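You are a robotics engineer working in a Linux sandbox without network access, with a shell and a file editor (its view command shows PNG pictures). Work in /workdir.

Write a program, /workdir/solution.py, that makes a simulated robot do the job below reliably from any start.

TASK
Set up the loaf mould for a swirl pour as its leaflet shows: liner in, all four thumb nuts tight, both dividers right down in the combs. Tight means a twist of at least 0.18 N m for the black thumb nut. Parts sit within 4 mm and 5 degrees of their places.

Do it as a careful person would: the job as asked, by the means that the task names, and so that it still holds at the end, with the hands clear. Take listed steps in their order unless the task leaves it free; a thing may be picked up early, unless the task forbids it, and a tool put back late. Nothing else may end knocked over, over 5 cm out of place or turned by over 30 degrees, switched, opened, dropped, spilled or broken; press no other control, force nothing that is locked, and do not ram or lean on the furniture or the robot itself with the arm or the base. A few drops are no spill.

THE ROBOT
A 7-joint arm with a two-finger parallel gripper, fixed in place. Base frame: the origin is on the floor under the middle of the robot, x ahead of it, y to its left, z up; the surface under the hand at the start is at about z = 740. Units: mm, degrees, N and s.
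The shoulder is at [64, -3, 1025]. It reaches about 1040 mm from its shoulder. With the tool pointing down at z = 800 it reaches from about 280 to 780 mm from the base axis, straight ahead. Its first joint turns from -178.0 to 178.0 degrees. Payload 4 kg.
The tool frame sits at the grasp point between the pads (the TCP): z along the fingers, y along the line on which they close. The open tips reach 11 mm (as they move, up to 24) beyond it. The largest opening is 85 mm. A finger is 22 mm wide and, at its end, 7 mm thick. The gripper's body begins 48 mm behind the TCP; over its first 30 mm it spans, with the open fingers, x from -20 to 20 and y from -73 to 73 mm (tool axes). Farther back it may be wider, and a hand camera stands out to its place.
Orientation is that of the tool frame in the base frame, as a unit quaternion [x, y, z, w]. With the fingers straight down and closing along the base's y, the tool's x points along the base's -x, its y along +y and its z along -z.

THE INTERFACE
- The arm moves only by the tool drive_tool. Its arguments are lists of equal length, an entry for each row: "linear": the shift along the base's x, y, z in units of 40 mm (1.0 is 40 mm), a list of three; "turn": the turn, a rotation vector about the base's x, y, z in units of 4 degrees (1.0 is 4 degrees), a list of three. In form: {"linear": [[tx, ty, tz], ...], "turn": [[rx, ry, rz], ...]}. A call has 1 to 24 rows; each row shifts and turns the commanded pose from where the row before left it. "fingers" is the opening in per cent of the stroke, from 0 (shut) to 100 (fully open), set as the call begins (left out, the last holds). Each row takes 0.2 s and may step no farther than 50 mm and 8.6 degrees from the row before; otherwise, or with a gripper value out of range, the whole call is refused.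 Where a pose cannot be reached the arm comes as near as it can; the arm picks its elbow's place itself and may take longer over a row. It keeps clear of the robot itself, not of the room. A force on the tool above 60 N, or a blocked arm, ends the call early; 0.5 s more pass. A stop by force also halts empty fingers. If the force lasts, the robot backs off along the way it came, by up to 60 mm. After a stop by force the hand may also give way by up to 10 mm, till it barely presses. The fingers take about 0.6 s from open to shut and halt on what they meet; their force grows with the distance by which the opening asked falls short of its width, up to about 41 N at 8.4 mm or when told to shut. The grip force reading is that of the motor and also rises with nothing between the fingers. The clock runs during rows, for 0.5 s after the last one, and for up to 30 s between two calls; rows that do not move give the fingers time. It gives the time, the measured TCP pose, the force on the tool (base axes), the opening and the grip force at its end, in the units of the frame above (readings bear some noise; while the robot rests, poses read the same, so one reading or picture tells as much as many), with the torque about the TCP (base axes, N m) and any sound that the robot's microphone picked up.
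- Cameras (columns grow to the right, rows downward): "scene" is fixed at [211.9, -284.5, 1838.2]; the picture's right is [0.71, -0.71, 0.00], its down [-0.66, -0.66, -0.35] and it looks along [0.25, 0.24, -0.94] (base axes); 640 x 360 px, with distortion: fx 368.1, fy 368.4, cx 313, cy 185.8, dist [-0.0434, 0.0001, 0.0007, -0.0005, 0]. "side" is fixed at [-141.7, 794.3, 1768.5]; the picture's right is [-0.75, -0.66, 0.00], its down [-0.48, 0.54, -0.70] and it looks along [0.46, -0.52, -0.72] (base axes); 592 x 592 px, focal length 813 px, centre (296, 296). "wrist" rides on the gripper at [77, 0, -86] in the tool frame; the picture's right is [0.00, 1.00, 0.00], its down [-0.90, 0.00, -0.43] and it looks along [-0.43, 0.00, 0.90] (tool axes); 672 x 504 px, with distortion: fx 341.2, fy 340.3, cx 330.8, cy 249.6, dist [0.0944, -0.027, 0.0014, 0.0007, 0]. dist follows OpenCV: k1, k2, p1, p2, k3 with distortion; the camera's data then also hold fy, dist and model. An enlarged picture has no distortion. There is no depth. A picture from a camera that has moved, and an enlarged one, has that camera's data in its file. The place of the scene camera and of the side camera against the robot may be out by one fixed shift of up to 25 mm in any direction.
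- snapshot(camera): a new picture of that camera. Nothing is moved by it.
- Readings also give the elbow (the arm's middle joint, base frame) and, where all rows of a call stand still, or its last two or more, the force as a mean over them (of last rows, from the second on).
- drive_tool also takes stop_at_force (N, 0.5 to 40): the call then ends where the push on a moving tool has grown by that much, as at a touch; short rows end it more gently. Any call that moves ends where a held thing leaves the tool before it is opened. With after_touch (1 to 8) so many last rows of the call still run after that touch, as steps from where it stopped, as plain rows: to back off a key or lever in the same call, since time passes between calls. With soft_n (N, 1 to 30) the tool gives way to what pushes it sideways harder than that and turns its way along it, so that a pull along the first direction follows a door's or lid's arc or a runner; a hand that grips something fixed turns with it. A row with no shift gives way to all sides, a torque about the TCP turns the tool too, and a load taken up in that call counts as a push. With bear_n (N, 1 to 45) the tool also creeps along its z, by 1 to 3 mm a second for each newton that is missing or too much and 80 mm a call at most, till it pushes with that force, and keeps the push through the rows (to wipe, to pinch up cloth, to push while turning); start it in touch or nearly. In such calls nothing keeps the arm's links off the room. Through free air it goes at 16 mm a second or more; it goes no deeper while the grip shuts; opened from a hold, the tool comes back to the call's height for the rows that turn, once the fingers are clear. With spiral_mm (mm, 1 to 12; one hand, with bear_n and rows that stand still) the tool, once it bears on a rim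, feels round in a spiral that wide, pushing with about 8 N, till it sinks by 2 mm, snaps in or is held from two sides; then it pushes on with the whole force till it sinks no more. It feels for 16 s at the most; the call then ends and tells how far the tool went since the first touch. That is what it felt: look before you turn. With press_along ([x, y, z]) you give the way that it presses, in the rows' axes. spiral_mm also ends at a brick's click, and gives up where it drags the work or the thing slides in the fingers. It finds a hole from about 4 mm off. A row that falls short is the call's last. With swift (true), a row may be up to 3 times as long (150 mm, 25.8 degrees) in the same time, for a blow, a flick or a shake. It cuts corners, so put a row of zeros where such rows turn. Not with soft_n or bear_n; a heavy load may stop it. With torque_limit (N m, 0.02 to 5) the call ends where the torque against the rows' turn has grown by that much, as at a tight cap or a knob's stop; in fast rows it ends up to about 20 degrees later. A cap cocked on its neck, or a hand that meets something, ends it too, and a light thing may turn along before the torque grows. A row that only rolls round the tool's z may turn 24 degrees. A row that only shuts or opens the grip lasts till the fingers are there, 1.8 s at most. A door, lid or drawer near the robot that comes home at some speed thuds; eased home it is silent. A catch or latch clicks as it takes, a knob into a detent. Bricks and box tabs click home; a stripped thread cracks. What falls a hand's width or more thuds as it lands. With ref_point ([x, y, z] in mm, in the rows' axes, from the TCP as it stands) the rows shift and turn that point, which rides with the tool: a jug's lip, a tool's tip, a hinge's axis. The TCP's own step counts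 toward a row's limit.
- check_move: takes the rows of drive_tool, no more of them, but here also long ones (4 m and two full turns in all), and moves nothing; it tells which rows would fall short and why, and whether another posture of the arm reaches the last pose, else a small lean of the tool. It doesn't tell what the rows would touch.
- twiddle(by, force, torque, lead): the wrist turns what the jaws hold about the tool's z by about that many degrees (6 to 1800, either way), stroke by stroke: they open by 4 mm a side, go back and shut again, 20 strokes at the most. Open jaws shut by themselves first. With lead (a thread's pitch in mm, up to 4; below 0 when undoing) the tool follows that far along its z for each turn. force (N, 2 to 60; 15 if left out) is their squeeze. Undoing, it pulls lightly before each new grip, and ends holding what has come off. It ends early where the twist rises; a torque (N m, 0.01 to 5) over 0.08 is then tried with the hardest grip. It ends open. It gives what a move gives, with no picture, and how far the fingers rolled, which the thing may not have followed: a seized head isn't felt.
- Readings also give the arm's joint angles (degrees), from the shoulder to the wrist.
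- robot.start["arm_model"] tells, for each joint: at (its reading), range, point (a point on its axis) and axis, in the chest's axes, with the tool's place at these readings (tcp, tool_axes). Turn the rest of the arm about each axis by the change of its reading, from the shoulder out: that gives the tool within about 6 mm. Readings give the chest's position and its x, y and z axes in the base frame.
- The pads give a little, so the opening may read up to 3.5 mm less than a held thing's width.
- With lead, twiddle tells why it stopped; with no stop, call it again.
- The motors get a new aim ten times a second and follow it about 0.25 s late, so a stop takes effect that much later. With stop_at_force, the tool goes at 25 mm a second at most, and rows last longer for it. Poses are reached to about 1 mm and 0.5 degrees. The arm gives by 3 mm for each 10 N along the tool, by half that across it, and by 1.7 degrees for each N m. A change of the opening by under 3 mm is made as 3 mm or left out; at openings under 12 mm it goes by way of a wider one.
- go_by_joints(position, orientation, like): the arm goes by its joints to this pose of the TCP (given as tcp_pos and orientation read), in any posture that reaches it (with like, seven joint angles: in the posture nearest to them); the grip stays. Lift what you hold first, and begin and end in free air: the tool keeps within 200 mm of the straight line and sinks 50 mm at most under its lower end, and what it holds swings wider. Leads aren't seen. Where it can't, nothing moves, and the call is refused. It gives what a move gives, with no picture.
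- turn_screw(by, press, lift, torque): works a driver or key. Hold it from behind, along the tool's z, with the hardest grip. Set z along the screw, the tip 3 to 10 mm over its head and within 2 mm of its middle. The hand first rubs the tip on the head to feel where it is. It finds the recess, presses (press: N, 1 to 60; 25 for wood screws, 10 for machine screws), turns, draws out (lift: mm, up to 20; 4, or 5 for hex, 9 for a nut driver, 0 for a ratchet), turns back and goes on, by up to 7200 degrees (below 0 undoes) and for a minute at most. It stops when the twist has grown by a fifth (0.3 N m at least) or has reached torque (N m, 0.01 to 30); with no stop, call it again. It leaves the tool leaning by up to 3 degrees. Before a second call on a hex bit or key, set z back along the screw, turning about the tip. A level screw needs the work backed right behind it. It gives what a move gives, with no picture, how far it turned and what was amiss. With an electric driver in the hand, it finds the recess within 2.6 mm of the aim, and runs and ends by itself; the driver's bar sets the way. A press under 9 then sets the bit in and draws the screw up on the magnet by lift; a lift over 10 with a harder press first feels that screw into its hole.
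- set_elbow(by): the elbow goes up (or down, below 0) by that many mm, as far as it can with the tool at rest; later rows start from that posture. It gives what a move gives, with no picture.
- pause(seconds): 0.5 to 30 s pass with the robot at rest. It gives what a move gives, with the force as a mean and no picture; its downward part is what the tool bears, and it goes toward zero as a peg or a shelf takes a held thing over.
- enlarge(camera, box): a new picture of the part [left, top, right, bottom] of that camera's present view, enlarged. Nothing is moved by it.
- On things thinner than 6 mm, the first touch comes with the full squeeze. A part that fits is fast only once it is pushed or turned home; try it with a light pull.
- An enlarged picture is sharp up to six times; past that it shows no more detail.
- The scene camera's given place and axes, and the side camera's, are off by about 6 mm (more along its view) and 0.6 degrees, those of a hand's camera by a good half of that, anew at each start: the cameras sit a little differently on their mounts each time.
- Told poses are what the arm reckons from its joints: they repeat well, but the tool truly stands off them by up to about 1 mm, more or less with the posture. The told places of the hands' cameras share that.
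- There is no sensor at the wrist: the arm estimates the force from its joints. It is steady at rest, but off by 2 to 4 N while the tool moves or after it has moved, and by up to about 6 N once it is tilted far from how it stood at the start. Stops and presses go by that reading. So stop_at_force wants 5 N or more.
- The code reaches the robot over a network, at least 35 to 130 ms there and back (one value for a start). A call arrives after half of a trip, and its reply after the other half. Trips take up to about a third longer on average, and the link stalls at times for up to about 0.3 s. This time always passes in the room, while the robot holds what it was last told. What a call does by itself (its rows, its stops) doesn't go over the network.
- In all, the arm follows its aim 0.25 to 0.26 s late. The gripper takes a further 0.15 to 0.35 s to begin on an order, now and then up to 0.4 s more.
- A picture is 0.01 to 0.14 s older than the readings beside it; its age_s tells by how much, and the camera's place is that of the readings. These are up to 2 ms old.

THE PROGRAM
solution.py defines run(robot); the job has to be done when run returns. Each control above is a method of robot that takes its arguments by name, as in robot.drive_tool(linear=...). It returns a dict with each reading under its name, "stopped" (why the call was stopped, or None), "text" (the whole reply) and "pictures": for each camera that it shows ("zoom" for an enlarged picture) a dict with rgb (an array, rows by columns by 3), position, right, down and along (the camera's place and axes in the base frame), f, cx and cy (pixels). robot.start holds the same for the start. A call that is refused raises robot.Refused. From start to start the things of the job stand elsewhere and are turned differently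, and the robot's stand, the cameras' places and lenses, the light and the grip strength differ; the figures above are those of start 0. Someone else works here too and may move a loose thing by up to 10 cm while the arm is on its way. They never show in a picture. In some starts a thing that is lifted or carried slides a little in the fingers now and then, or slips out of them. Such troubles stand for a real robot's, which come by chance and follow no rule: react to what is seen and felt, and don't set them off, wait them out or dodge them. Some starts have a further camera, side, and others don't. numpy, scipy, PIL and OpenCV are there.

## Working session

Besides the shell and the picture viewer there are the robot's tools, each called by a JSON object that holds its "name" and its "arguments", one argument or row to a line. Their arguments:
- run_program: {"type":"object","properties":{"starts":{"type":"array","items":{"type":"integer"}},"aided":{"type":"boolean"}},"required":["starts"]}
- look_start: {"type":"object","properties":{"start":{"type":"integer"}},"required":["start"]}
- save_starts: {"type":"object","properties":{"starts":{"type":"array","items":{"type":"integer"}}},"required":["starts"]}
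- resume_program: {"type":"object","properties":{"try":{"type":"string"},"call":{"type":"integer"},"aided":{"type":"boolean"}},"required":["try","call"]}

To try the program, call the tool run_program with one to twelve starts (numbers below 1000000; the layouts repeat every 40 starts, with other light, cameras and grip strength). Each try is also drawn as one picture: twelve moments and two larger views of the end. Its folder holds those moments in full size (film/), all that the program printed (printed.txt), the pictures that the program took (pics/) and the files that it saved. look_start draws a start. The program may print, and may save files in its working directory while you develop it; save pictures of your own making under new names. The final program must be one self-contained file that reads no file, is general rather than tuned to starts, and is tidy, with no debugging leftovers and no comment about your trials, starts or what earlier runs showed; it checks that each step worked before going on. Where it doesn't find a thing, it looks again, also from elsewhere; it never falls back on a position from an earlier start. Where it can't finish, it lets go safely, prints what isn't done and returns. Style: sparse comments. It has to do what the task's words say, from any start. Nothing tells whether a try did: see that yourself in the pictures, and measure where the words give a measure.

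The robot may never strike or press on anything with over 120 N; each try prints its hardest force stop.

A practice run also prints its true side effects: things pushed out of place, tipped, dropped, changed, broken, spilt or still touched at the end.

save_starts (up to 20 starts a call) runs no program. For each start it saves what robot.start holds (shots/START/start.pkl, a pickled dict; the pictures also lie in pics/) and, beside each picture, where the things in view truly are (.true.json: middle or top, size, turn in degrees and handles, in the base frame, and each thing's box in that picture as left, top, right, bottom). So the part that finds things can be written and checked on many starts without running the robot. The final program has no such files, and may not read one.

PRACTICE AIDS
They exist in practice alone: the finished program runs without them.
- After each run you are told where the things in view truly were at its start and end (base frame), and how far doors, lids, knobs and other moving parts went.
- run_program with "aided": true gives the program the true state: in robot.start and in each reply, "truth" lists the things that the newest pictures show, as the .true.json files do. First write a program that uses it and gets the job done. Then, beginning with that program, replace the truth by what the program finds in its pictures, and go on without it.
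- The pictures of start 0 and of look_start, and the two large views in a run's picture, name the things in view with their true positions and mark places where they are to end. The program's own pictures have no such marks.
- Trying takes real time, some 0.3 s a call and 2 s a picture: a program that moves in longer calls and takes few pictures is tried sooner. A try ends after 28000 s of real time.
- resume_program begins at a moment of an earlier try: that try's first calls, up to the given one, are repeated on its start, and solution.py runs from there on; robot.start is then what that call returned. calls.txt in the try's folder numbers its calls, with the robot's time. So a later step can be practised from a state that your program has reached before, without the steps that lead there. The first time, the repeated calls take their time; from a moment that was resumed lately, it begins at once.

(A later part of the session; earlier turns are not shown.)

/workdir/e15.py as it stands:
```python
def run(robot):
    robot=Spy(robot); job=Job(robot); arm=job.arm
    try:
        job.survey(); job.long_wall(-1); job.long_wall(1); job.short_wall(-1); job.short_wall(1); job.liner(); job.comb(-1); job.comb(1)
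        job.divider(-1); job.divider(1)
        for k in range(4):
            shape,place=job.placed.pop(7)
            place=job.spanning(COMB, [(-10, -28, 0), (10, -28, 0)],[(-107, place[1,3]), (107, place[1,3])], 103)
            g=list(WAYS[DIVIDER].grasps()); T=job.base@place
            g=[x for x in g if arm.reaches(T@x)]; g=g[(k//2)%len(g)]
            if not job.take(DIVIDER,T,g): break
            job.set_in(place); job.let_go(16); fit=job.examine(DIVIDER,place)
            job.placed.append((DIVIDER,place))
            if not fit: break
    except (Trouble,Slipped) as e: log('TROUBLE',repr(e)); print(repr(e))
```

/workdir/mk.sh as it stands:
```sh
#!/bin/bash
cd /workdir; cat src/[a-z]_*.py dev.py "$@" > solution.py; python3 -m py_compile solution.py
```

```bash
cd /workdir && cat src/a_geom.py src/b_shapes.py src/d_arm.py src/g_run.py dev.py
```

```text
import cv2
import numpy as np
from numpy.lib.stride_tricks import sliding_window_view
from scipy.ndimage import gaussian_filter1d
from scipy.spatial.transform import Rotation


# ---------------------------------------------------------------- frames (mm, degrees)

SAME = np.eye(4)


def frame(p=(0, 0, 0), turn=(0, 0, 0)):
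    T = np.eye(4)
    T[:3, :3] = cv2.Rodrigues(np.radians(np.asarray(turn, float)))[0]
    T[:3, 3] = p
    return T


def shift(x, y, z):
    return frame((x, y, z))


def rx(a):
    return frame(turn=(a, 0, 0))


def ry(a):
    return frame(turn=(0, a, 0))


def rz(a):
    return frame(turn=(0, 0, a))


def inv(T):
    out = np.eye(4)
    out[:3, :3] = T[:3, :3].T
    out[:3, 3] = -T[:3, :3].T @ T[:3, 3]
    return out


def apply(T, points):
    return np.asarray(points, float) @ T[:3, :3].T + T[:3, 3]


def turn_of(T):
    return np.degrees(Rotation.from_matrix(T[:3, :3]).as_rotvec())


def yaw_of(T):
    return np.degrees(np.arctan2(T[1, 0] - T[0, 1], T[0, 0] + T[1, 1]))


def tilt_of(T):
    return np.degrees(np.arccos(np.clip(T[2, 2], -1, 1)))


def wrap(a):
    return (a + 180) % 360 - 180


def norm(v):
    return np.linalg.norm(v, axis=-1)


def unit(v):
    return v / np.maximum(norm(v), 1e-9)[..., None]


def at(T, p):
    out = T.copy()
    out[:3, 3] = p
    return out


def level(T, z):
    return shift(*T[:2, 3], z) @ rz(yaw_of(T))


def box(x, y, z):
    return np.sort(np.array([x, y, z], float), axis=1).T


def clearance(ours, theirs):
    """At least how far two solids (pose, boxes) are apart."""
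    def across_faces(T, a, b):
        middle, half = apply(T, a.mean(1))[:, None], ((a[:, 1] - a[:, 0]) / 2 @ abs(T[:3, :3]).T)[:, None]
        return np.maximum(b[:, 0] - middle - half, middle - half - b[:, 1]).max(2)

    T = inv(theirs[0]) @ ours[0]
    return np.maximum(across_faces(T, ours[1], theirs[1]), across_faces(inv(T), theirs[1], ours[1]).T).min()


# ---------------------------------------------------------------- the parts
# A part's frame lies in the middle of its top face, x along its length, z up.

def rectangle(x0, x1, y0, y1):
    return [(x0, y0), (x1, y0), (x1, y1), (x0, y1)]


def ring(radius, sides=12, x=0.0):
    angles = np.arange(sides) * 2 * np.pi / sides
    return [(x + radius * np.cos(a), radius * np.sin(a)) for a in angles]


class Shape:
    """Outlines run with the part on their left; it outshines its surroundings in one of its colour mixes."""

    def __init__(self, name, mixes, outlines, boxes, size, bevel=0.0, levels=(0,)):
        self.name, self.mixes, self.outlines, self.size = name, np.float32(mixes), outlines, size
        self.boxes, self.bevel = np.array(boxes), bevel
        points, along, edge = [], [], []
        for corners in [np.c_[np.array(o, float), np.full(len(o), z)] for o in outlines for z in levels]:
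            for a, b in zip(corners, np.roll(corners, -1, 0)):
                count = max(1, int(1.8 * np.sqrt(norm(b - a))))
                number = edge[-1] + 1 if edge else 0
                for k in range(count):
                    points.append(a + (b - a) * (k + 1) / (count + 1))
                    along.append(unit(b - a))
                    edge.append(number)
        self.points, self.along, self.edge = np.array(points), np.array(along), np.array(edge)
        self.out = np.cross(self.along, (0, 0, 1))
        self.points -= bevel * (self.out + np.where(self.points[:, 2:] < 0, (0, 0, -1), (0, 0, 1)))

    def facing(self, eye):
        return True

    def with_foot(self):
        """The same upright slab with its lower edges too, against any background."""
        return Shape(self.name, ANY, self.outlines, self.boxes, self.size, self.bevel, (0, -self.size[2]))


class Nut:
    """A twelve-sided knob on a round boss: its rims, and the lines down its flanks that make the silhouette."""

    name, size, bevel = 'thumb nut', (28, 28, 15), 0.0

    def __init__(self):
        self.mixes = np.float32(ANY)
        self.boxes = np.array([box((-x, x), (-y, y), z) for radius, z in ((13.6, (0, -10)), (7, (-10, -15)))
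                               for x, y in ring(radius, 32)[1:8]])
        marks = []
        for edge, (radius, sides, z, face) in enumerate(((14, 12, 0, 1), (14, 12, -10, -1), (7, 16, -15, -1),
                                                         (3.4, 12, 0, 1), (3.4, 12, -15, -1))):
            corners = np.c_[ring(radius, sides), np.full(sides, z)]
            for a, b in zip(corners, np.roll(corners, -1, 0)):
                out = np.cross(unit(b - a), (0, 0, 1))
                faces = (out if radius > 5 else (0, 0, face), (0, 0, face))
                marks += [(edge, a + (b - a) * u, unit(b - a), out, faces) for u in ((.25, .75) if radius > 10 else (.5,))]
        for edge, radius, sides, levels in ((5, 14, 12, (-1.5, -5, -8.5)), (6, 7, 16, (-11.5, -13.5))):
            for out in np.c_[ring(1, sides), np.zeros(sides)]:
                faces = [apply(rz(s * 180 / sides), out) for s in (-1, 1)]
                marks += [(edge, radius * out + (0, 0, z), (0, 0, 1), out, faces) for z in levels]
        self.edge, self.points, self.along, self.out, self.faces = (np.array(m) for m in zip(*marks))

    def facing(self, eye):
        sight = unit(eye - self.points)
        lit = (self.faces * sight[:, None]).sum(2)
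        return np.where(self.edge < 5, lit.max(1) > 0.08, (lit.prod(1) < 0) & (abs(sight[:, 2]) < 0.9))


ANY = [(0.7, 0.7, 0.7), (-0.7, -0.7, -0.7), (1.5, 0, -1.5), (-1.5, 0, 1.5)]
PINE = [(2, 0, -1), (0, 0.8, 0.8)]
TABLE_Z = 740.0
WALL_Y, DADO_X, WALL_TOP = 39.5, 123.65, 69.0
ROD_X, ROD_Y, ROD_TOP = 135.0, 58.0, 97.0
RODS = [(sx * ROD_X, sy * ROD_Y) for sx in (-1, 1) for sy in (-1, 1)]

BASE = Shape('base', [(2, 0, -1)],
             [rectangle(-165, 165, -75, 75), rectangle(-145.8, 145.8, 33, 46)[::-1],
              rectangle(-145.8, 145.8, -46, -33)[::-1]],
             [box((-165, 165), (-75, 75), (-20, 0))]
             + [box((x - 4, x + 4), (y - 4, y + 4), (0, ROD_TOP)) for x, y in RODS],
             (330, 150, 20))
LONG = Shape('long wall', PINE,
             [[(-145, -6), (145, -6), (145, 6), (130.3, 6), (130.3, 2), (117, 2), (117, 6),
               (-117, 6), (-117, 2), (-130.3, 2), (-130.3, 6), (-145, 6)]],
             [box((-145, 145), (-6, 2), (-77, 0)), box((-117, 117), (2, 6), (-77, 0)),
              box((130.3, 145), (2, 6), (-77, 0)), box((-145, -130.3), (2, 6), (-77, 0))],
             (290, 12, 77), 0.2)
SHORT = Shape('short wall', PINE, [rectangle(-37, 37, -6, 6)],
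              [box((-37, 37), (-6, 6), (-69, 0))], (74, 12, 69), 0.3)
LINER = Shape('liner', [(0.5, -0.5, 1.3)],
              [rectangle(-122.5, 122.5, -38.5, 38.5), rectangle(-113.3, 113.3, -29.3, 29.3)[::-1]],
              [box((-122.5, 122.5), (-38.5, 38.5), (-3, 0)), box((-116.5, 116.5), (-32.5, 32.5), (-73, 0))],
              (245, 77, 73))
COMB = Shape('comb', [(2, -1, -1)],
             [[(72, 11), (-72, 11), (-72, -11), (-26, -11), (-26, -40), (-11.9, -40), (-11.9, -22.5),
               (-8.1, -22.5), (-8.1, -40), (8.1, -40), (8.1, -22.5), (11.9, -22.5), (11.9, -40),
               (26, -40), (26, -11), (72, -11)], ring(4, x=-ROD_Y)[::-1], ring(4, x=ROD_Y)[::-1]],
             [box((-72, 72), (-11, 11), (-14, 0)), box((-26, 26), (-40, -11), (-8, 0))],
             (144, 51, 14))
DIVIDER = Shape('divider', [(0.3, 0.5, 0.7)], [rectangle(-111.5, 111.5, -1.5, 1.5)],
                [box((-111.5, 111.5), (-1.5, 1.5), (-100, 0))], (223, 3, 100))
NUT = Nut()
BOARD = Shape('fittings board', [(2, 0, -2)], [rectangle(-160, 160, -125, 125)],
              [box((-160, 160), (-125, 125), (-11, 0))], (320, 250, 11), 0.5)
SLAB = np.array([box((-2000, 2000), (-2000, 2000), (-1000, 0))])
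CAMERA_AND_WRIST = np.array([box((35, 105), (-45, 45), (-125, -72)), box((-55, 55), (-55, 55), (-360, -150))])


def tip_reach(gap):
    return 24.2 - 0.94 * (57.15 - np.sqrt(57.15 ** 2 - (gap / 2 - 5) ** 2))


def hand_boxes(gap):
    h, tip = gap / 2, tip_reach(gap)
    boxes = [box((-20, 20), (-45, 45), (-80, -48)), box((-38, 38), (-45, 45), (-150, -72))]
    for s in (-1, 1):
        boxes += [box((-11, 11), (s * h, s * (h + 7.5)), (tip - 40, tip)),
                  box((-11, 11), (s * h, s * (h + 14)), (tip - 45, tip - 18)),
                  box((-14, 14), (s * h, s * (h + 30)), (tip - 65, tip - 38)),
                  box((-20, 20), (s * min(h + 4, 14), s * (h + 22)), (-75, tip - 46))]
    return np.array(boxes)


# ---------------------------------------------------------------- moving

class Trouble(Exception):
    """A step cannot be done."""


class Slipped(Exception):
    """The held part has left the fingers."""


def pointing_down(p, yaw, pitch=0.0):
    return frame(p) @ rz(yaw) @ rx(180) @ ry(pitch)


def slant(hand):
    return 180 - tilt_of(hand)


class Arm:
    def __init__(self, robot):
        self.robot = robot
        model = robot.start['arm_model']
        joints = np.array(model['point'])
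        self.shoulder = np.array(robot.start['chest position']) + (*joints[0, :2], joints[1, 2])
        self.upper, self.fore = norm(joints[3] - joints[1]), norm(joints[5] - joints[3])
        self.wrist = norm(model['tcp'] - joints[5])
        self.mend, self.bias, self.least_gap = np.eye(4), np.zeros(3), 0
        self.take(robot.start)
        self.lens = View(robot.snapshot(camera='wrist')['pictures']['wrist'], self.gap, self.mend)

    def take(self, reply):
        self.reply, self.stopped, self.resting = reply, reply['stopped'], False
        self.pose = frame(reply['tcp_pos'] + self.bias)
        self.pose[:3, :3] = Rotation.from_quat(reply['orientation']).as_matrix()
        self.gap = reply['finger_gap']
        if self.least_gap and (self.gap < self.least_gap or 'left the tool' in (self.stopped or '')):
            self.least_gap = 0
            raise Slipped

    def pause(self, seconds=0.5):
        self.take(self.robot.pause(seconds=seconds))
        self.resting = True

    def look(self, point=None):
        """A picture from the hand; with a point, enlarged to about 4 px a millimetre there."""
        if not self.resting:
            self.pause()
        if point is None:
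            picture = self.robot.snapshot(camera='wrist')['pictures']['wrist']
        else:
            camera, full = self.pose @ MOUNT @ self.mend, np.array(self.lens.rgb.shape[1::-1])
            half = full / 2 * min(self.lens.f[0] / 4 / apply(inv(camera), point)[2], 0.9)
            middle = np.clip(self.lens.project(point, camera), half, full - half)
            part = np.r_[middle - half, middle + half].astype(int).tolist()
            picture = self.robot.enlarge(camera='wrist', box=part)['pictures']['zoom']
        view = View(picture, self.gap, self.mend)
        self.pose, self.bias = view.hand, view.hand[:3, 3] - self.reply['tcp_pos']
        return view

    def posture(self, T):
        """Joint angles with the elbow on top, or None out of reach."""
        d = apply(T, (0, 0, -self.wrist)) - self.shoulder
        length, a, b = norm(d), self.upper, self.fore
        if not abs(a - b) < length < a + b:
            return None
        j1 = np.degrees(np.arctan2(d[1], d[0]))
        j2 = np.degrees(np.arccos(d[2] / length) - np.arccos((a * a + length ** 2 - b * b) / (2 * a * length)))
        j4 = np.degrees(np.arccos((length ** 2 - a * a - b * b) / (2 * a * b)))
        R = inv(rz(j1) @ ry(j2 + j4)) @ T
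        j5, j7 = -np.degrees(np.arctan2(R[1, 2], R[0, 2])), 180 - np.degrees(np.arctan2(R[2, 1], -R[2, 0]))
        return np.array([j1, j2, 0, j4, j5, tilt_of(R), wrap(j7)])

    def reaches(self, T):
        j = self.posture(T)
        return j is not None and 24 < j[3] < 138 and abs(j[4]) < 100 and 14 < j[5] < 112 and abs(j[6]) < 168

    def drawn_in(self, T):
        """T, or the nearest pose toward the shoulder that the stretched arm still reaches."""
        d = apply(T, (0, 0, -self.wrist)) - self.shoulder
        room = np.sqrt(max((self.upper + self.fore - 18) ** 2 - d[2] ** 2, 0))
        return shift(*(-unit(d[:2]) * max(norm(d[:2]) - room, 0)), 0) @ T

    def heading(self, T):
        j = self.posture(self.drawn_in(T))
        return j[0] + j[4] * np.cos(np.radians(j[5])) + j[6]

    def rows(self, poses, **options):
        for first in range(0, len(poses), 24):
            steps = list(zip([self.pose] + poses[first:first + 23], poses[first:first + 24]))
            self.take(self.robot.drive_tool(linear=[((b - a)[:3, 3] / 40).tolist() for a, b in steps],
                                            turn=[(turn_of(b @ inv(a)) / 4).tolist() for a, b in steps], **options))
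            if self.stopped:
                return

    def line(self, a, b, step):
        spin = self.heading(b) - self.heading(a)
        rest = turn_of(rz(-spin) @ b @ inv(a))
        count = int(max(norm((b - a)[:3, 3]) / step, (abs(spin) + norm(rest)) / 8)) + 1
        return [at(rz(spin * u) @ frame(turn=rest * u) @ a, (a + (b - a) * u)[:3, 3])
                for u in np.arange(1, count + 1) / count]

    def go(self, *waypoints, step=40.0, **options):
        poses = [self.pose]
        for T in waypoints:
            poses += self.line(poses[-1], T, step)
        self.rows(poses[1:], **options)

    def swing(self, T):
        """A free move by the joints, which also brings the elbow back on top."""
        for P in (T, self.drawn_in(shift(0, 0, 80) @ T)):
            try:
                return self.take(self.robot.go_by_joints(
                    position=P[:3, 3].tolist(), orientation=Rotation.from_matrix(P[:3, :3]).as_quat().tolist(),
                    like=self.posture(P).tolist()))
            except self.robot.Refused as e:
                log('REFUSED', e)
                continue
        self.go(T)

    def rise(self, by):
        self.go(self.drawn_in(shift(0, 0, by) @ self.pose), step=15)

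    def bear(self, force, rows, **options):
        self.rows([self.pose] * rows, bear_n=force, press_along=[0, 0, -1], **options)

    def open_to(self, gap):
        self.least_gap = 0
        self.rows([self.pose], fingers=float(np.clip(gap / 0.85, 0, 100)))

    def shut_on(self, width):
        """Shuts the fingers; True if a thing of this width is between them."""
        self.open_to(0)
        if abs(self.gap - width) < min(2.5, 0.6 * width):
            self.least_gap = max(width - 5, 0.35 * width)
        return self.least_gap > 0


# ---------------------------------------------------------------- the leaflet's steps

def run(robot):
    robot = Spy(robot)
    job = Job(robot)
    nuts = Nuts(job)
    steps = [('finding the base', job.survey),
             ('first long wall', lambda: job.long_wall(-1)), ('second long wall', lambda: job.long_wall(1)),
             ('first short wall', lambda: job.short_wall(-1)), ('second short wall', lambda: job.short_wall(1)),
             ('liner', job.liner),
             ('first comb', lambda: job.comb(-1)), ('second comb', lambda: job.comb(1)),
             ('first two thumb nuts', lambda: nuts.clamp(-1)), ('last two thumb nuts', lambda: nuts.clamp(1)),
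             ('first divider', lambda: job.divider(-1)), ('second divider', lambda: job.divider(1))]
    resume(job, steps)
    try:
        while steps:
            steps[0][1]()
            steps.pop(0)
        print('The mould is set up.')
    except (Trouble, robot.Refused) as trouble:
        log('TROUBLE', trouble)
        print(f'Stopped: {trouble}. Not done: {", ".join(name for name, _ in steps)}.')
    try:
        if job.held:
            job.lay_down(job.source, job.arm.gap + 12)
    except Slipped:
        print('The part in the hand slipped out.')
    job.arm.rise(max(1000 - job.arm.pose[2, 3], 0))

import pickle, time, os, sys
np.set_printoptions(precision=2,suppress=True,linewidth=200)
_L=open('log.txt','w'); _T0=time.time(); _N=[0]; _V=[]
def log(*a):
    print(f'{time.time()-_T0:5.0f} #{_N[0]}',*a,file=_L); _L.flush()
def pz(T): return f'[{T[0,3]:.2f} {T[1,3]:.2f} {T[2,3]:.2f} y{yaw_of(T):.2f} t{tilt_of(T):.2f}]'
def p6(T): return f'{T[:3,3]}{turn_of(T)}'
class Spy:
    def __init__(s,r): s._r=r; s.start=r.start; s.Refused=r.Refused; s.truth=r.start.get('truth'); s.quiet=False
    def __getattr__(s,n):
        f=getattr(s._r,n)
        def g(**kw):
            r=f(**kw); _N[0]+=1
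            if 'truth' in r: s.truth=r['truth']
            if 'tcp_pos' in r and n not in('snapshot','enlarge'):
                k={a:b for a,b in kw.items() if a not in('linear','turn','position','orientation','like')}
                d=np.sum(kw['linear'],0)*40 if 'linear' in kw else ''
                extra=[l for l in r['text'].split('\n') if not l.startswith(('t:','tcp_pos','orientation','wrist_force','moment','finger_gap','grip_force','joint','elbow','chest'))]
                extra=[l for l in extra if not l.startswith('mean force')]
                if n!='pause' or extra: log('   .',n[:5],len(kw.get('linear',[])),d,k,'t',r['t'],'p',*r['tcp_pos'],'F',*r['wrist_force'],'M',*r['moment'],'g',r['finger_gap'],r['grip_force'],'j',*np.round(r['joint angles']).astype(int),*[e[:60] for e in extra])
            return r
        return g
_look=Arm.look
def look(s,box=None):
    v=_look(s,box); v.n=_N[0]
    pickle.dump({k:x for k,x in v.__dict__.items() if k!='rgb'},open(f'view{v.n:04d}.pkl','wb'))
    return v
Arm.look=look
SH={s.name:s for s in (BASE,LONG,SHORT,LINER,COMB,DIVIDER,NUT)}
def save(j,tag):
    st=dict(mend=j.arm.mend,bias=j.arm.bias,base=j.base,top=j.top,placed=[(s.name,T) for s,T in j.placed],held=j.held and j.held.name,grip=j.grip,n=_N[0],vacant=j.vacant,source=j.source)
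    pickle.dump(st,open(f'st_{tag}.pkl','wb')); log('SAVE',tag,_N[0])
def restore(j,f):
    st=pickle.load(open(f,'rb')); j.arm.mend,j.arm.bias,j.base,j.grip=st['mend'],st['bias'],st['base'],st['grip']
    j.top=st.get('top',760.); j.vacant=st.get('vacant'); j.source=st.get('source'); j.placed=[(SH[n],T) for n,T in st['placed']]; j.held=SH.get(st['held']); _N[0]=st['n']; j.arm.take(j.arm.reply)
def draw(fit,name,scale=2):
    ims={}
    for view,pts,pix,nor in fit.marks:
        im=ims.setdefault(id(view),cv2.resize(view.rgb[...,::-1],None,fx=scale,fy=scale,interpolation=cv2.INTER_CUBIC))
        q=view.project(apply(fit.T,pts)); r=((q-pix)*nor).sum(1)
        for a,e in zip(q,r): cv2.circle(im,tuple(np.rint(((a+.5)*scale-.5)*16).astype(int).tolist()),24,(0,255,0) if abs(e)<.8 else (0,0,255),-1,cv2.LINE_AA,4)
    for k,im in enumerate(ims.values()): cv2.imwrite(f'{name}_{k}.jpg',im)
def pf(f): return f'{pz(f.T)} sh{f.share:.2f}/{f.by_edge:.2f}/{f.seen} sg{f.sigma}'

NAMES={'long wall':'long mould','short wall':'short mould','liner':'liner','comb':'comb','divider':'divider','thumb nut':'nut'}
def held_truth(j,T,shape=None):
    shape=shape or j.held; tr=j.arm.robot.truth
    if not tr: return ''
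    th=tr['things'] if isinstance(tr,dict) else tr
    c=apply(T,(0,-14.5 if shape.name=='comb' else 0,-shape.size[2]/2))
    th=[x for x in th if NAMES[shape.name] in x['name']]
    if not th: return 'TRUTH none'
    x=min(th,key=lambda x:norm(np.array(x['centre'])-c))
    return f"TRUTH {np.round(T[:3,:3].T@(np.array(x['centre'])-c),1)} tilt {x['tilt']}/{tilt_of(T):.1f} yaw {x['yaw']}"
def resume(j,steps):
    if os.path.exists('/workdir/resume.pkl'):
        restore(j,'/workdir/resume.pkl'); n=len(j.placed)
        del steps[:{9:9,11:10,12:11}.get(n,n+1)]
```

```bash
cd /workdir && ./mk.sh e15.py && cat st.py lg.sh && ls runs | tail -5
```

```text
import sys,re,glob
for d in sorted(glob.glob(f'runs/{sys.argv[1]}_start*'),key=lambda s:int(s.split('start')[1])):
    out=[]; 
    for l in open(d+'/log.txt'):
        w=l.split()[2:]
        if not w: continue
        if w[0]=='hover' and w[1][0].isalpha(): out.append('|'+w[1][:2].upper())
        elif w[0]=='plan': out.append('|n')
        elif w[0]=='lay': out.append('flip')
        elif w[0]=='height': out.append((w[1][0] if len(w)>2 else '')+f'{float(w[-1]):.0f}')
        elif w[0]=='placed':
            m=re.search(r'sh([\d.]+)',l); out.append('=' if float(m.group(1))>.6 else '=?'+m.group(1))
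        elif w[0] in('SLIPPED','TROUBLE','REFUSED'): out.append(w[0])
        elif w[0]=='turned' and len(sys.argv)>2: out.append(f"t{w[2][1:]}:{float(w[3]):.0f}"+('!' if 'torque' in l else ''))
    print(d.split('start')[1],' '.join(out))
#!/bin/bash
# lg.sh run [pattern-to-drop]
f=$(ls -d /workdir/runs/$1*/ | head -1)log.txt
grep -v "${2:-   \. }" $f | sed 's/^ *[0-9]* //; s/ sg\[[^]]*\]//' | cut -c1-${3:-230}
027_start29
027_start3
027_start42
027_start45
027_start47
```

{"name": "run_program", "arguments": {
  "starts": [3,22,25,29,42,47,50,53],
  "aided": true
}}

```text
start 3: the program ran to its end; ended at 591 s after 385 calls; force stops 0; side effects: lm divider0 is still touched; picture: runs/028_start3/film.png
truly, at the start (base frame, mm): grooved mould base middle [453.0, -121.0, 798.0], turned -99.0 degrees; purple mould liner middle [443.0, -369.0, 787.0], turned -88.0 degrees; long mould wall middle [516.0, 304.0, 789.0], turned -5.0 degrees; short mould wall middle [436.0, 117.0, 785.0], turned -95.0 degrees; red comb clamp middle [364.0, -470.0, 758.0], turned -88.0 degrees; swirl divider middle [508.0, 208.0, 801.0], turned -5.0 degrees; long mould wall middle [512.0, 254.0, 789.0], turned -5.0 degrees; short mould wall middle [565.0, 106.0, 785.0], turned -95.0 degrees; red comb clamp middle [530.0, -463.0, 758.0], turned -88.0 degrees; swirl divider middle [505.0, 163.0, 801.0], turned -5.0 degrees; black thumb nut middle [354.0, -567.0, 758.0], turned 14.0 degrees; black thumb nut middle [437.0, -562.0, 758.0], turned -128.0 degrees; black thumb nut middle [500.0, -578.0, 749.0], turned -147.0 degrees; black thumb nut middle [593.0, -537.0, 758.0], turned 114.0 degrees; loaf mould leaflet middle [791.0, 90.0, 873.0], turned -90.0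 degrees; slotted parts board middle [508.0, 206.0, 753.0], turned -95.0 degrees
truly, at the end (base frame, mm): grooved mould base middle [453.0, -120.0, 798.0], turned -99.0 degrees; purple mould liner middle [454.0, -120.0, 796.0], turned 171.0 degrees; long mould wall middle [413.0, -114.0, 790.0], turned -99.0 degrees; short mould wall middle [434.0, -242.0, 794.0], turned -99.0 degrees; red comb clamp middle [435.0, -241.0, 836.0], turned 81.0 degrees; swirl divider middle [446.0, -99.0, 855.0], turned -99.0 degrees; long mould wall middle [492.0, -126.0, 790.0], turned 81.0 degrees; short mould wall middle [472.0, 2.0, 794.0], turned -99.0 degrees; red comb clamp middle [470.0, 1.0, 836.0], turned -99.0 degrees; swirl divider middle [463.0, -121.0, 814.0], turned -99.0 degrees; black thumb nut middle [354.0, -567.0, 758.0], turned 14.0 degrees; black thumb nut middle [437.0, -562.0, 758.0], turned -128.0 degrees; black thumb nut middle [500.0, -578.0, 749.0], turned -147.0 degrees; black thumb nut middle [593.0, -537.0, 758.0], turned 114.0 degrees; fittings board middle [446.0, -444.0, 745.0], turned -88.0 degrees; slotted parts board middle [508.0, 207.0, 753.0], turned -95.0 degrees
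Trouble('the divider does not go in')

start 22: the program ran to its end; ended at 627 s after 412 calls; force stops 0; side effects: none; picture: runs/028_start22/film.png
truly, at the start (base frame, mm): grooved mould base middle [534.0, -120.0, 798.0], turned -93.0 degrees; purple mould liner middle [541.0, -365.0, 787.0], turned -89.0 degrees; long mould wall middle [523.0, 304.0, 789.0], turned 5.0 degrees; short mould wall middle [474.0, 107.0, 785.0], turned -85.0 degrees; red comb clamp middle [460.0, -464.0, 758.0], turned -89.0 degrees; swirl divider middle [530.0, 208.0, 801.0], turned 5.0 degrees; long mould wall middle [527.0, 254.0, 789.0], turned 5.0 degrees; short mould wall middle [603.0, 117.0, 785.0], turned -85.0 degrees; red comb clamp middle [675.0, -542.0, 758.0], turned 179.0 degrees; swirl divider middle [534.0, 163.0, 801.0], turned 5.0 degrees; black thumb nut middle [401.0, -565.0, 758.0], turned -139.0 degrees; black thumb nut middle [487.0, -528.0, 758.0], turned -45.0 degrees; black thumb nut middle [563.0, -524.0, 758.0], turned 21.0 degrees; black thumb nut middle [614.0, -530.0, 758.0], turned -11.0 degrees; slotted parts board middle [531.0, 207.0, 753.0], turned -85.0 degrees
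truly, at the end (base frame, mm): grooved mould base middle [534.0, -120.0, 798.0], turned -93.0 degrees; purple mould liner middle [536.0, -119.0, 796.0], turned 177.0 degrees; long mould wall middle [494.0, -119.0, 790.0], turned -93.0 degrees; short mould wall middle [528.0, -244.0, 794.0], turned -92.0 degrees; red comb clamp middle [527.0, -241.0, 836.0], turned 88.0 degrees; swirl divider middle [524.0, -118.0, 814.0], turned -93.0 degrees; long mould wall middle [574.0, -122.0, 790.0], turned 87.0 degrees; short mould wall middle [540.0, 3.0, 794.0], turned -92.0 degrees; red comb clamp middle [538.0, 1.0, 836.0], turned -94.0 degrees; swirl divider middle [543.0, -120.0, 814.0], turned -93.0 degrees; black thumb nut middle [401.0, -565.0, 758.0], turned -139.0 degrees; black thumb nut middle [487.0, -528.0, 758.0], turned -45.0 degrees; black thumb nut middle [563.0, -524.0, 758.0], turned 21.0 degrees; black thumb nut middle [614.0, -530.0, 758.0], turned -11.0 degrees; slotted parts board middle [531.0, 207.0, 753.0], turned -85.0 degrees; fittings board middle [543.0, -440.0, 745.0], turned -89.0 degrees

start 25: the program ran to its end; ended at 560 s after 362 calls; force stops 0; side effects: lm divider1 is still touched; picture: runs/028_start25/film.png
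truly, at the start (base frame, mm): grooved mould base middle [511.0, -121.0, 798.0], turned -90.0 degrees; purple mould liner middle [522.0, -363.0, 787.0], turned -91.0 degrees; long mould wall middle [508.0, 302.0, 789.0], turned -2.0 degrees; short mould wall middle [436.0, 111.0, 785.0], turned -92.0 degrees; red comb clamp middle [438.0, -459.0, 758.0], turned -91.0 degrees; swirl divider middle [504.0, 205.0, 801.0], turned -2.0 degrees; long mould wall middle [506.0, 252.0, 789.0], turned -2.0 degrees; short mould wall middle [566.0, 107.0, 785.0], turned -92.0 degrees; red comb clamp middle [604.0, -461.0, 758.0], turned -91.0 degrees; swirl divider middle [503.0, 160.0, 801.0], turned -2.0 degrees; black thumb nut middle [408.0, -601.0, 747.0], turned 20.0 degrees; black thumb nut middle [459.0, -538.0, 758.0], turned -16.0 degrees; black thumb nut middle [526.0, -540.0, 758.0], turned -175.0 degrees; black thumb nut middle [632.0, -575.0, 749.0], turned -76.0 degrees; fittings board middle [521.0, -438.0, 745.0], turned -91.0 degrees
truly, at the end (base frame, mm): grooved mould base middle [511.0, -121.0, 798.0], turned -90.0 degrees; purple mould liner middle [512.0, -123.0, 796.0], turned -179.0 degrees; long mould wall middle [472.0, -122.0, 790.0], turned -90.0 degrees; short mould wall middle [512.0, -246.0, 794.0], turned -89.0 degrees; red comb clamp middle [513.0, -243.0, 836.0], turned 90.0 degrees; swirl divider middle [504.0, 201.0, 801.0], turned -2.0 degrees; long mould wall middle [551.0, -121.0, 790.0], turned 90.0 degrees; short mould wall middle [511.0, 1.0, 794.0], turned -89.0 degrees; red comb clamp middle [512.0, 0.0, 836.0], turned -90.0 degrees; swirl divider middle [524.0, -92.0, 860.0], turned -90.0 degrees; black thumb nut middle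 [408.0, -601.0, 747.0], turned 20.0 degrees; black thumb nut middle [459.0, -538.0, 758.0], turned -16.0 degrees; black thumb nut middle [526.0, -540.0, 758.0], turned -175.0 degrees; black thumb nut middle [632.0, -575.0, 749.0], turned -76.0 degrees; fittings board middle [521.0, -438.0, 745.0], turned -91.0 degrees; carton leaflet middle [841.0, -350.0, 873.0], turned -90.0 degrees
Trouble('the divider does not go in')

start 29: the program ran to its end; ended at 681 s after 451 calls; force stops 0; side effects: none; picture: runs/028_start29/film.png
truly, at the start (base frame, mm): grooved mould base middle [554.0, -81.0, 798.0], turned -90.0 degrees; purple mould liner middle [549.0, -326.0, 787.0], turned -93.0 degrees; long mould wall middle [565.0, 353.0, 789.0], turned -7.0 degrees; short mould wall middle [477.0, 169.0, 785.0], turned -97.0 degrees; red comb clamp middle [462.0, -419.0, 758.0], turned -93.0 degrees; swirl divider middle [553.0, 258.0, 801.0], turned -7.0 degrees; long mould wall middle [559.0, 304.0, 789.0], turned -7.0 degrees; short mould wall middle [606.0, 154.0, 785.0], turned -97.0 degrees; red comb clamp middle [628.0, -427.0, 758.0], turned -93.0 degrees; swirl divider middle [548.0, 213.0, 801.0], turned -7.0 degrees; black thumb nut middle [402.0, -517.0, 758.0], turned -71.0 degrees; black thumb nut middle [551.0, -535.0, 752.0], turned 53.0 degrees; black thumb nut middle [609.0, -507.0, 758.0], turned -174.0 degrees; black thumb nut middle [686.0, -503.0, 758.0], turned 143.0 degrees; slotted parts board middle [553.0, 256.0, 753.0], turned -97.0 degrees
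truly, at the end (base frame, mm): grooved mould base middle [554.0, -81.0, 798.0], turned -90.0 degrees; purple mould liner middle [554.0, -82.0, 796.0], turned -180.0 degrees; long mould wall middle [515.0, -82.0, 790.0], turned -90.0 degrees; short mould wall middle [556.0, -205.0, 794.0], turned -89.0 degrees; red comb clamp middle [554.0, -202.0, 836.0], turned 91.0 degrees; swirl divider middle [544.0, -82.0, 814.0], turned -90.0 degrees; long mould wall middle [594.0, -80.0, 790.0], turned 90.0 degrees; short mould wall middle [554.0, 43.0, 794.0], turned -89.0 degrees; red comb clamp middle [553.0, 40.0, 836.0], turned -90.0 degrees; swirl divider middle [564.0, -82.0, 814.0], turned -90.0 degrees; black thumb nut middle [402.0, -517.0, 758.0], turned -71.0 degrees; black thumb nut middle [551.0, -535.0, 752.0], turned 53.0 degrees; black thumb nut middle [609.0, -507.0, 758.0], turned -174.0 degrees; black thumb nut middle [686.0, -503.0, 758.0], turned 143.0 degrees; fittings board middle [546.0, -401.0, 745.0], turned -93.0 degrees; carton leaflet middle [891.0, -300.0, 873.0], turned -90.0 degrees

start 42: the program ran to its end; ended at 658 s after 443 calls; force stops 0; side effects: none; picture: runs/028_start42/film.png
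truly, at the start (base frame, mm): grooved mould base middle [468.0, -40.0, 798.0], turned -88.0 degrees; purple mould liner middle [424.0, -285.0, 787.0], turned -87.0 degrees; long mould wall middle [425.0, 388.0, 789.0], turned -1.0 degrees; short mould wall middle [356.0, 197.0, 785.0], turned -91.0 degrees; red comb clamp middle [347.0, -387.0, 758.0], turned -87.0 degrees; swirl divider middle [423.0, 292.0, 801.0], turned -1.0 degrees; long mould wall middle [424.0, 338.0, 789.0], turned -1.0 degrees; short mould wall middle [486.0, 194.0, 785.0], turned -91.0 degrees; red comb clamp middle [513.0, -378.0, 758.0], turned -87.0 degrees; swirl divider middle [422.0, 247.0, 801.0], turned -1.0 degrees; black thumb nut middle [306.0, -457.0, 758.0], turned 175.0 degrees; black thumb nut middle [399.0, -459.0, 758.0], turned 3.0 degrees; black thumb nut middle [470.0, -479.0, 758.0], turned -1.0 degrees; black thumb nut middle [553.0, -434.0, 758.0], turned 100.0 degrees; loaf mould leaflet middle [758.0, 267.0, 873.0], turned -78.0 degrees; carton leaflet middle [791.0, -250.0, 873.0], turned -90.0 degrees
truly, at the end (base frame, mm): grooved mould base middle [468.0, -40.0, 798.0], turned -88.0 degrees; purple mould liner middle [470.0, -42.0, 796.0], turned -178.0 degrees; long mould wall middle [429.0, -42.0, 790.0], turned -87.0 degrees; short mould wall middle [474.0, -164.0, 794.0], turned -88.0 degrees; red comb clamp middle [474.0, -162.0, 836.0], turned 92.0 degrees; swirl divider middle [460.0, -42.0, 814.0], turned -87.0 degrees; long mould wall middle [508.0, -39.0, 790.0], turned 92.0 degrees; short mould wall middle [464.0, 83.0, 794.0], turned -88.0 degrees; red comb clamp middle [464.0, 81.0, 836.0], turned -87.0 degrees; swirl divider middle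 [476.0, -41.0, 814.0], turned -88.0 degrees; black thumb nut middle [306.0, -457.0, 758.0], turned 175.0 degrees; black thumb nut middle [399.0, -459.0, 758.0], turned 3.0 degrees; black thumb nut middle [470.0, -479.0, 758.0], turned -1.0 degrees; black thumb nut middle [553.0, -434.0, 758.0], turned 100.0 degrees; fittings board middle [428.0, -360.0, 745.0], turned -87.0 degrees; slotted parts board middle [423.0, 291.0, 753.0], turned -91.0 degrees

start 47: the program ran to its end; ended at 237 s after 157 calls; force stops 0; side effects: none; picture: runs/028_start47/film.png
truly, at the start (base frame, mm): grooved mould base middle [530.0, 16.0, 798.0], turned -90.0 degrees; purple mould liner middle [584.0, -236.0, 787.0], turned -95.0 degrees; long mould wall middle [577.0, 446.0, 789.0], turned -1.0 degrees; short mould wall middle [509.0, 254.0, 785.0], turned -91.0 degrees; red comb clamp middle [492.0, -325.0, 758.0], turned -95.0 degrees; swirl divider middle [575.0, 350.0, 801.0], turned -1.0 degrees; long mould wall middle [576.0, 396.0, 789.0], turned -1.0 degrees; short mould wall middle [639.0, 252.0, 785.0], turned -91.0 degrees; red comb clamp middle [658.0, -341.0, 758.0], turned -95.0 degrees; swirl divider middle [575.0, 305.0, 801.0], turned -1.0 degrees; black thumb nut middle [414.0, -401.0, 758.0], turned -158.0 degrees; black thumb nut middle [520.0, -400.0, 758.0], turned 178.0 degrees; black thumb nut middle [577.0, -415.0, 758.0], turned -24.0 degrees; black thumb nut middle [652.0, -419.0, 758.0], turned -17.0 degrees; fittings board middle [577.0, -311.0, 745.0], turned -95.0 degrees
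truly, at the end (base frame, mm): grooved mould base middle [530.0, 16.0, 798.0], turned -90.0 degrees; purple mould liner middle [584.0, -236.0, 787.0], turned -95.0 degrees; long mould wall middle [491.0, 17.0, 790.0], turned -90.0 degrees; short mould wall middle [530.0, -108.0, 794.0], turned -91.0 degrees; red comb clamp middle [492.0, -325.0, 758.0], turned -95.0 degrees; swirl divider middle [578.0, 348.0, 801.0], turned 0.0 degrees; long mould wall middle [570.0, 16.0, 790.0], turned 90.0 degrees; short mould wall middle [710.0, 172.0, 746.0], turned 28.0 degrees; red comb clamp middle [658.0, -341.0, 758.0], turned -95.0 degrees; swirl divider middle [577.0, 309.0, 801.0], turned 0.0 degrees; black thumb nut middle [414.0, -401.0, 758.0], turned -158.0 degrees; black thumb nut middle [520.0, -400.0, 758.0], turned 178.0 degrees; black thumb nut middle [577.0, -415.0, 758.0], turned -24.0 degrees; black thumb nut middle [652.0, -419.0, 758.0], turned -17.0 degrees; slotted parts board middle [577.0, 351.0, 753.0], turned -90.0 degrees
Trouble('the short wall is out of reach')

start 50: the program ran to its end; ended at 327 s after 187 calls; force stops 0; side effects: lm end1 is still touched; picture: runs/028_start50/film.png
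truly, at the start (base frame, mm): grooved mould base middle [497.0, -19.0, 798.0], turned -86.0 degrees; purple mould liner middle [470.0, -277.0, 787.0], turned -85.0 degrees; long mould wall middle [540.0, 400.0, 789.0], turned -2.0 degrees; short mould wall middle [468.0, 209.0, 785.0], turned -92.0 degrees; red comb clamp middle [404.0, -397.0, 758.0], turned -86.0 degrees; swirl divider middle [536.0, 304.0, 801.0], turned -2.0 degrees; long mould wall middle [538.0, 350.0, 789.0], turned -2.0 degrees; short mould wall middle [598.0, 205.0, 785.0], turned -92.0 degrees; red comb clamp middle [570.0, -386.0, 758.0], turned -86.0 degrees; swirl divider middle [535.0, 259.0, 801.0], turned -2.0 degrees; black thumb nut middle [364.0, -458.0, 758.0], turned -145.0 degrees; black thumb nut middle [457.0, -468.0, 758.0], turned 4.0 degrees; black thumb nut middle [527.0, -463.0, 758.0], turned 4.0 degrees; black thumb nut middle [637.0, -318.0, 758.0], turned 151.0 degrees; fittings board middle [485.0, -369.0, 745.0], turned -86.0 degrees
truly, at the end (base frame, mm): grooved mould base middle [496.0, -19.0, 798.0], turned -86.0 degrees; purple mould liner middle [470.0, -277.0, 787.0], turned -85.0 degrees; long mould wall middle [452.0, -23.0, 791.0], turned -86.0 degrees; short mould wall middle [501.0, -143.0, 834.0], turned -82.0 degrees; red comb clamp middle [404.0, -397.0, 758.0], turned -86.0 degrees; swirl divider middle [536.0, 304.0, 801.0], turned -2.0 degrees; long mould wall middle [540.0, -17.0, 791.0], turned 94.0 degrees; short mould wall middle [508.0, -69.0, 1052.0], turned -90.0 degrees; red comb clamp middle [570.0, -386.0, 758.0], turned -86.0 degrees; swirl divider middle [535.0, 259.0, 801.0], turned -2.0 degrees; black thumb nut middle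 [364.0, -458.0, 758.0], turned -145.0 degrees; black thumb nut middle [457.0, -468.0, 758.0], turned 4.0 degrees; black thumb nut middle [527.0, -463.0, 758.0], turned 4.0 degrees; black thumb nut middle [637.0, -318.0, 758.0], turned 151.0 degrees
Trouble('the mould is not in sight')

start 53: the program ran to its end; ended at 358 s after 216 calls; force stops 0; side effects: none; picture: runs/028_start53/film.png
truly, at the start (base frame, mm): grooved mould base middle [422.0, -80.0, 798.0], turned -90.0 degrees; purple mould liner middle [378.0, -325.0, 787.0], turned -87.0 degrees; long mould wall middle [452.0, 336.0, 789.0], turned -3.0 degrees; short mould wall middle [376.0, 147.0, 785.0], turned -93.0 degrees; red comb clamp middle [301.0, -427.0, 758.0], turned -87.0 degrees; swirl divider middle [446.0, 240.0, 801.0], turned -3.0 degrees; long mould wall middle [449.0, 286.0, 789.0], turned -3.0 degrees; short mould wall middle [506.0, 139.0, 785.0], turned -93.0 degrees; red comb clamp middle [467.0, -417.0, 758.0], turned -87.0 degrees; swirl divider middle [444.0, 195.0, 801.0], turned -3.0 degrees; black thumb nut middle [284.0, -503.0, 758.0], turned 3.0 degrees; black thumb nut middle [378.0, -501.0, 758.0], turned 171.0 degrees; black thumb nut middle [423.0, -494.0, 758.0], turned 3.0 degrees; black thumb nut middle [545.0, -477.0, 758.0], turned 33.0 degrees; slotted parts board middle [446.0, 238.0, 753.0], turned -93.0 degrees; loaf mould leaflet middle [737.0, 193.0, 873.0], turned -91.0 degrees
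truly, at the end (base frame, mm): grooved mould base middle [422.0, -80.0, 798.0], turned -90.0 degrees; purple mould liner middle [378.0, -325.0, 787.0], turned -87.0 degrees; long mould wall middle [383.0, -80.0, 790.0], turned -90.0 degrees; short mould wall middle [422.0, -204.0, 794.0], turned -90.0 degrees; red comb clamp middle [301.0, -427.0, 758.0], turned -87.0 degrees; swirl divider middle [446.0, 240.0, 801.0], turned -3.0 degrees; long mould wall middle [461.0, -80.0, 790.0], turned 90.0 degrees; short mould wall middle [422.0, 44.0, 794.0], turned -90.0 degrees; red comb clamp middle [467.0, -417.0, 758.0], turned -87.0 degrees; swirl divider middle [444.0, 195.0, 801.0], turned -3.0 degrees; black thumb nut middle [284.0, -503.0, 758.0], turned 3.0 degrees; black thumb nut middle [378.0, -501.0, 758.0], turned 171.0 degrees; black thumb nut middle [423.0, -494.0, 758.0], turned 3.0 degrees; black thumb nut middle [545.0, -477.0, 758.0], turned 33.0 degrees; loaf mould leaflet middle [737.0, 193.0, 873.0], turned -91.0 degrees; slotted parts board middle [446.0, 238.0, 753.0], turned -93.0 degrees
Trouble('could not take the short wall')
```

```bash
cd /workdir && python3 st.py 028
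```

```text
3 |LO -0 = |LO -0 = |SH -0 = |SH -1 = |LI 10 = |CO -0 = |CO -0 = |DI 3 p3 = |DI 51 21 20 21 21 21 21 TROUBLE
22 |LO -0 = |LO -0 = |SH 0 = |SH 0 = |LI 8 = |CO 0 = |CO |CO 7 s-1 = |DI 2 p3 = |DI |DI |DI |DI 3 p3 = |DI 2 p2 = |DI
25 |LO 0 = |LO 0 = |SH 0 = |SH -0 = |LI 10 = |CO 3 s-1 = |CO 7 s2 s-2 = |DI 21 21 20 21 21 20 21 TROUBLE
29 |LO -0 = |LO 3 p3 = |LO 0 = |SH -0 = |SH -0 = |LI 9 = |CO 0 = |CO 3 s-1 = |DI 3 p3 = |DI 2 = |DI 2 p2 = |DI 2 p2 = |DI 3 p2 = |DI
42 |LO -0 = |LO 2 p0 = |SH 0 = |SH -0 = |LI 9 = |CO -1 = |CO 7 s-1 = |DI 2 p2 = |DI 2 p2 = |DI 3 p3 = |DI 3 p3 = |DI 2 p2 = |DI 3 p2 =
47 |LO -0 = |LO -0 = |SH -1 = |SH SLIPPED TROUBLE
50 |LO -0 = |LO SLIPPED |LO 0 = |SH 73 s70 s67 s64 s61 p53 |SH TROUBLE
53 |LO -1 = |LO -1 = |SH 0 = |SH SLIPPED |SH |SH |SH |SH |SH |SH TROUBLE
```

```bash
cd /workdir && ./lg.sh 028_start25 NOTHING 260 | awk '/hover divider/{f=1} f' | head -50
```

```text
#273 hover divider [503.35 161.53 849.53 y178.18 t0.04] sh0.93/0.95/55
#274    . drive 2 [ -0.18  -1.21 -45.43] {'fingers': 18.823529411764707} t 418.5 p 548.7 161.3 883.6 F -2.6 0.7 1.0 M -0.1 -0.34 0.03 g 16.1 0.1 j 18 36 0 86 0 57 -20
#275    . drive 1 [ -0.08  -0.51 -24.73] {'stop_at_force': 10} t 420.0 p 548.5 161.1 858.6 F -1.2 -1.5 1.5 M 0.25 -0.11 0.11 g 16.1 0.0 j 18 38 0 88 0 54 -20
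#276    . drive 1 [0. 0. 0.] {'fingers': 0.0} t 421.2 p 548.5 159.9 858.7 F -2.2 -2.1 1.6 M 0.13 -0.2 0.1 g 3.1 20.1 j 18 38 0 88 0 54 -20
#277    . drive 3 [ 0.  0. 30.] {} t 422.3 p 548.6 160.2 888.5 F -0.3 -2.0 0.0 M 0.31 0.1 -0.19 g 2.8 20.2 j 18 36 0 86 0 58 -20
#277 SAVE held7 277
#278    . drive 15 [ -24.89 -325.7   107.29] {} t 425.9 p 522.9 -165.3 996.0 F -1.3 -0.6 -1.9 M 0.15 -0.14 -0.01 g 2.8 20.0 j -5 28 24 81 -11 74 -60
#280 size divider grip [-39.15  -0.38 -11.57][ -0.01   0.06 179.86] 0.97/0.93/33 TRUTH [5.2 0.2 1.3] tilt 2/0.1 yaw -89.0
#280   mould [-1.26  0.12 -0.32][-0.04 -0.08 -0.64] 0.86/332
#281    . drive 1 [-10.07   3.14  -0.11] {} t 428.2 p 513.1 -161.2 996.7 F -3.6 1.1 -1.0 M 0.03 -0.5 0.0 g 2.8 19.8 j -4 26 24 83 -11 73 -60
#282    . drive 14 [  0.09  -0.6  -54.06] {'stop_at_force': 8} t 431.7 p 513.1 -165.1 949.6 F -1.8 -2.1 1.1 M 0.46 -0.2 0.08 g 2.8 20.0 j -5 29 24 89 -13 65 -59 stopped in row 14: the force on the tool changed by as much 
#282 ledge -2.8655081209087427
#283    . drive 1 [0.06 3.22 5.96] {} t 432.4 p 513.5 -162.2 954.8 F -2.8 -1.1 -2.2 M 0.16 -0.41 -0.09 g 2.8 20.4 j -5 29 24 88 -12 66 -59
#284    . drive 1 [9.66 0.39 0.77] {'stop_at_force': 12} t 433.4 p 522.8 -161.1 956.3 F -3.1 -0.5 1.2 M -0.11 -0.31 -0.11 g 2.8 20.4 j -5 30 24 86 -13 67 -60
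#286 size divider grip [-36.23  -0.47  -8.68][ -0.51   0.1  179.82] 0.91/0.85/33 TRUTH [10.1  0.2  0.7] tilt 1/0.6 yaw -90.0
#286   mould [-0.25 -0.14 -0.18][ 0.01  0.04 -0.05] 0.82/294
#286 REL [-2.41  0.22 87.25][-0.33 -0.39 -0.37]
#287    . drive 2 [ 0.49 -2.97  3.19] {} t 435.7 p 523.4 -164.4 959.4 F -0.8 -0.2 0.3 M -0.13 0.0 -0.16 g 2.8 19.9 j -9 31 22 83 -17 71 -56
#288    . drive 24 [ -0.07   5.18 -29.91] {'stop_at_force': 12} t 441.1 p 523.4 -159.4 929.8 F -2.1 -1.7 1.9 M 0.45 -0.41 0.07 g 2.8 20.4 j -5 32 23 88 -14 64 -59
#289    . drive 16 [ -0.    0.9 -62.3] {'stop_at_force': 8} t 444.1 p 523.6 -157.8 890.1 F -2.4 -2.6 1.0 M 0.39 -0.17 0.2 g 3.1 20.3 j -5 34 22 91 -15 58 -58 stopped in row 13: the force on the tool changed by as much 
#289 height 20.692094683146806
#290    . drive 3 [ -0.33  -0.75 104.39] {} t 445.3 p 523.2 -159.8 994.2 F -0.7 -1.1 -2.8 M 0.12 0.01 0.0 g 2.8 20.0 j -4 28 24 82 -12 73 -61
#292 size divider grip [-35.38  -0.53  -8.74][ -0.52   0.05 179.8 ] 0.91/0.85/33 TRUTH [21.9 -0.1 23.3] tilt 24/0.5 yaw -90.0
#292   mould [ 0.69 -0.31  0.4 ][0.04 0.   0.18] 0.75/331
#293    . drive 1 [-8.74  2.35 -0.19] {} t 447.4 p 514.4 -156.6 994.9 F -3.5 -1.7 0.0 M 0.35 -0.39 0.05 g 2.8 20.5 j -4 26 24 84 -12 72 -60
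#294    . drive 14 [ -0.42  -0.72 -54.94] {'stop_at_force': 8} t 450.7 p 514.5 -158.3 938.8 F -0.3 -1.0 0.1 M 0.11 0.07 0.14 g 2.8 20.0 j -4 30 24 89 -13 64 -59
#294 ledge -11.125759206549276
#295    . drive 1 [-0.53  0.97 17.16] {} t 451.5 p 514.3 -157.2 956.9 F -1.6 -0.8 -1.4 M 0.04 -0.16 -0.12 g 2.8 20.3 j -4 29 24 88 -12 67 -60
#296    . drive 1 [ 9.67 -0.04 -0.94] {'stop_at_force': 12} t 452.4 p 523.7 -157.8 955.3 F -2.1 -1.5 0.2 M 0.11 -0.29 0.07 g 2.8 20.0 j -4 30 24 86 -13 67 -60
#298 size divider grip [-33.47  -0.57  -8.73][ -0.53   0.   179.85] 0.85/0.81/34 TRUTH [24.1  0.1 24.1] tilt 24/0.4 yaw -90.0
#298   mould [-0.31  0.2  -0.21][-0.    0.02 -0.01] 0.70/296
#298 REL [-1.55  0.34 85.75][-0.41 -0.01  0.07]
#299    . drive 2 [ 0.35 -3.9   4.69] {} t 454.8 p 524.5 -160.9 961.2 F -1.3 -0.7 0.2 M 0.11 -0.11 -0.11 g 2.8 20.3 j -9 31 22 83 -17 72 -56
#300    . drive 24 [ -0.53   4.27 -29.64] {'stop_at_force': 12} t 460.1 p 524.1 -156.3 931.2 F -1.6 -0.2 0.6 M -0.08 -0.31 0.09 g 2.8 20.4 j -3 31 24 89 -13 63 -60
#301    . drive 1 [-0.13 -0.24 -1.45] {'stop_at_force': 12} t 460.8 p 523.7 -157.0 929.3 F -1.2 -1.8 0.7 M 0.22 -0.23 0.08 g 2.8 19.9 j -4 32 24 88 -14 64 -59
#302    . drive 16 [  0.28   1.16 -61.55] {'stop_at_force': 8} t 464.0 p 524.1 -155.6 890.4 F -2.2 -1.1 2.1 M 0.24 -0.01 0.25 g 3.1 20.6 j -5 34 22 91 -15 58 -58 stopped in row 13: the force on the tool changed by as much 
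#302 height 20.87497815369514
#303    . drive 3 [ -0.15  -0.25 104.35] {} t 465.2 p 523.9 -155.7 994.9 F -1.1 -1.7 0.1 M 0.16 -0.15 -0.07 g 2.8 19.9 j -3 27 25 82 -12 73 -61
#305 size divider grip [-32.11  -0.62  -8.78][ -0.54  -0.01 179.86] 0.83/0.79/36 TRUTH [25.2 -0.5 23.6] tilt 24/0.4 yaw -90.0
#305   mould [0.41 0.02 0.05][-0.   -0.03  0.04] 0.76/333
#306    . drive 1 [-9.91  1.71 -0.17] {} t 467.8 p 514.4 -154.2 995.0 F -2.2 -2.6 0.0 M 0.46 -0.24 -0.04 g 2.8 20.4 j -3 27 25 83 -12 73 -60
#307    . drive 14 [ -0.5    0.15 -54.98] {'stop_at_force': 8} t 471.1 p 514.0 -154.5 939.6 F -2.8 0.2 0.1 M -0.11 -0.39 0.07 g 2.8 20.0 j -4 29 24 90 -13 64 -59
#307 ledge -10.359637988347629
#308    . drive 1 [-0.1   0.44 16.42] {} t 471.9 p 514.1 -153.0 955.6 F -2.9 -1.8 -0.4 M 0.21 -0.39 -0.13 g 2.8 20.2 j -3 28 24 88 -13 66 -60
#309    . drive 1 [ 9.8  -0.97  0.42] {'stop_at_force': 12} t 472.8 p 523.6 -155.0 956.3 F -2.3 -1.0 -0.4 M -0.02 -0.24 -0.1 g 2.8 20.0 j -4 29 24 86 -13 67 -60
#311 size divider grip [-31.17  -0.64  -8.78][ -0.55  -0.06 179.89] 0.81/0.77/36 TRUTH [26.   0.2 24.2] tilt 24/0.5 yaw -90.0
#311   mould [-0.65  0.19  0.16][-0.    0.04 -0.02] 0.70/286
#311 REL [-1.26  0.14 86.42][-0.44  0.06 -0.09]
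#312    . drive 2 [ 0.26 -4.21  4.18] {} t 475.2 p 524.3 -158.5 961.0 F -0.8 -0.1 -1.6 M 0.05 0.09 -0.07 g 2.8 19.8 j -8 31 22 83 -17 72 -56
#313    . drive 24 [ -0.53   4.35 -30.96] {'stop_at_force': 12} t 480.6 p 523.0 -154.1 929.8 F -0.2 -0.5 0.0 M 0.15 -0.02 0.1 g 2.8 20.3 j -3 31 24 89 -14 63 -60
```

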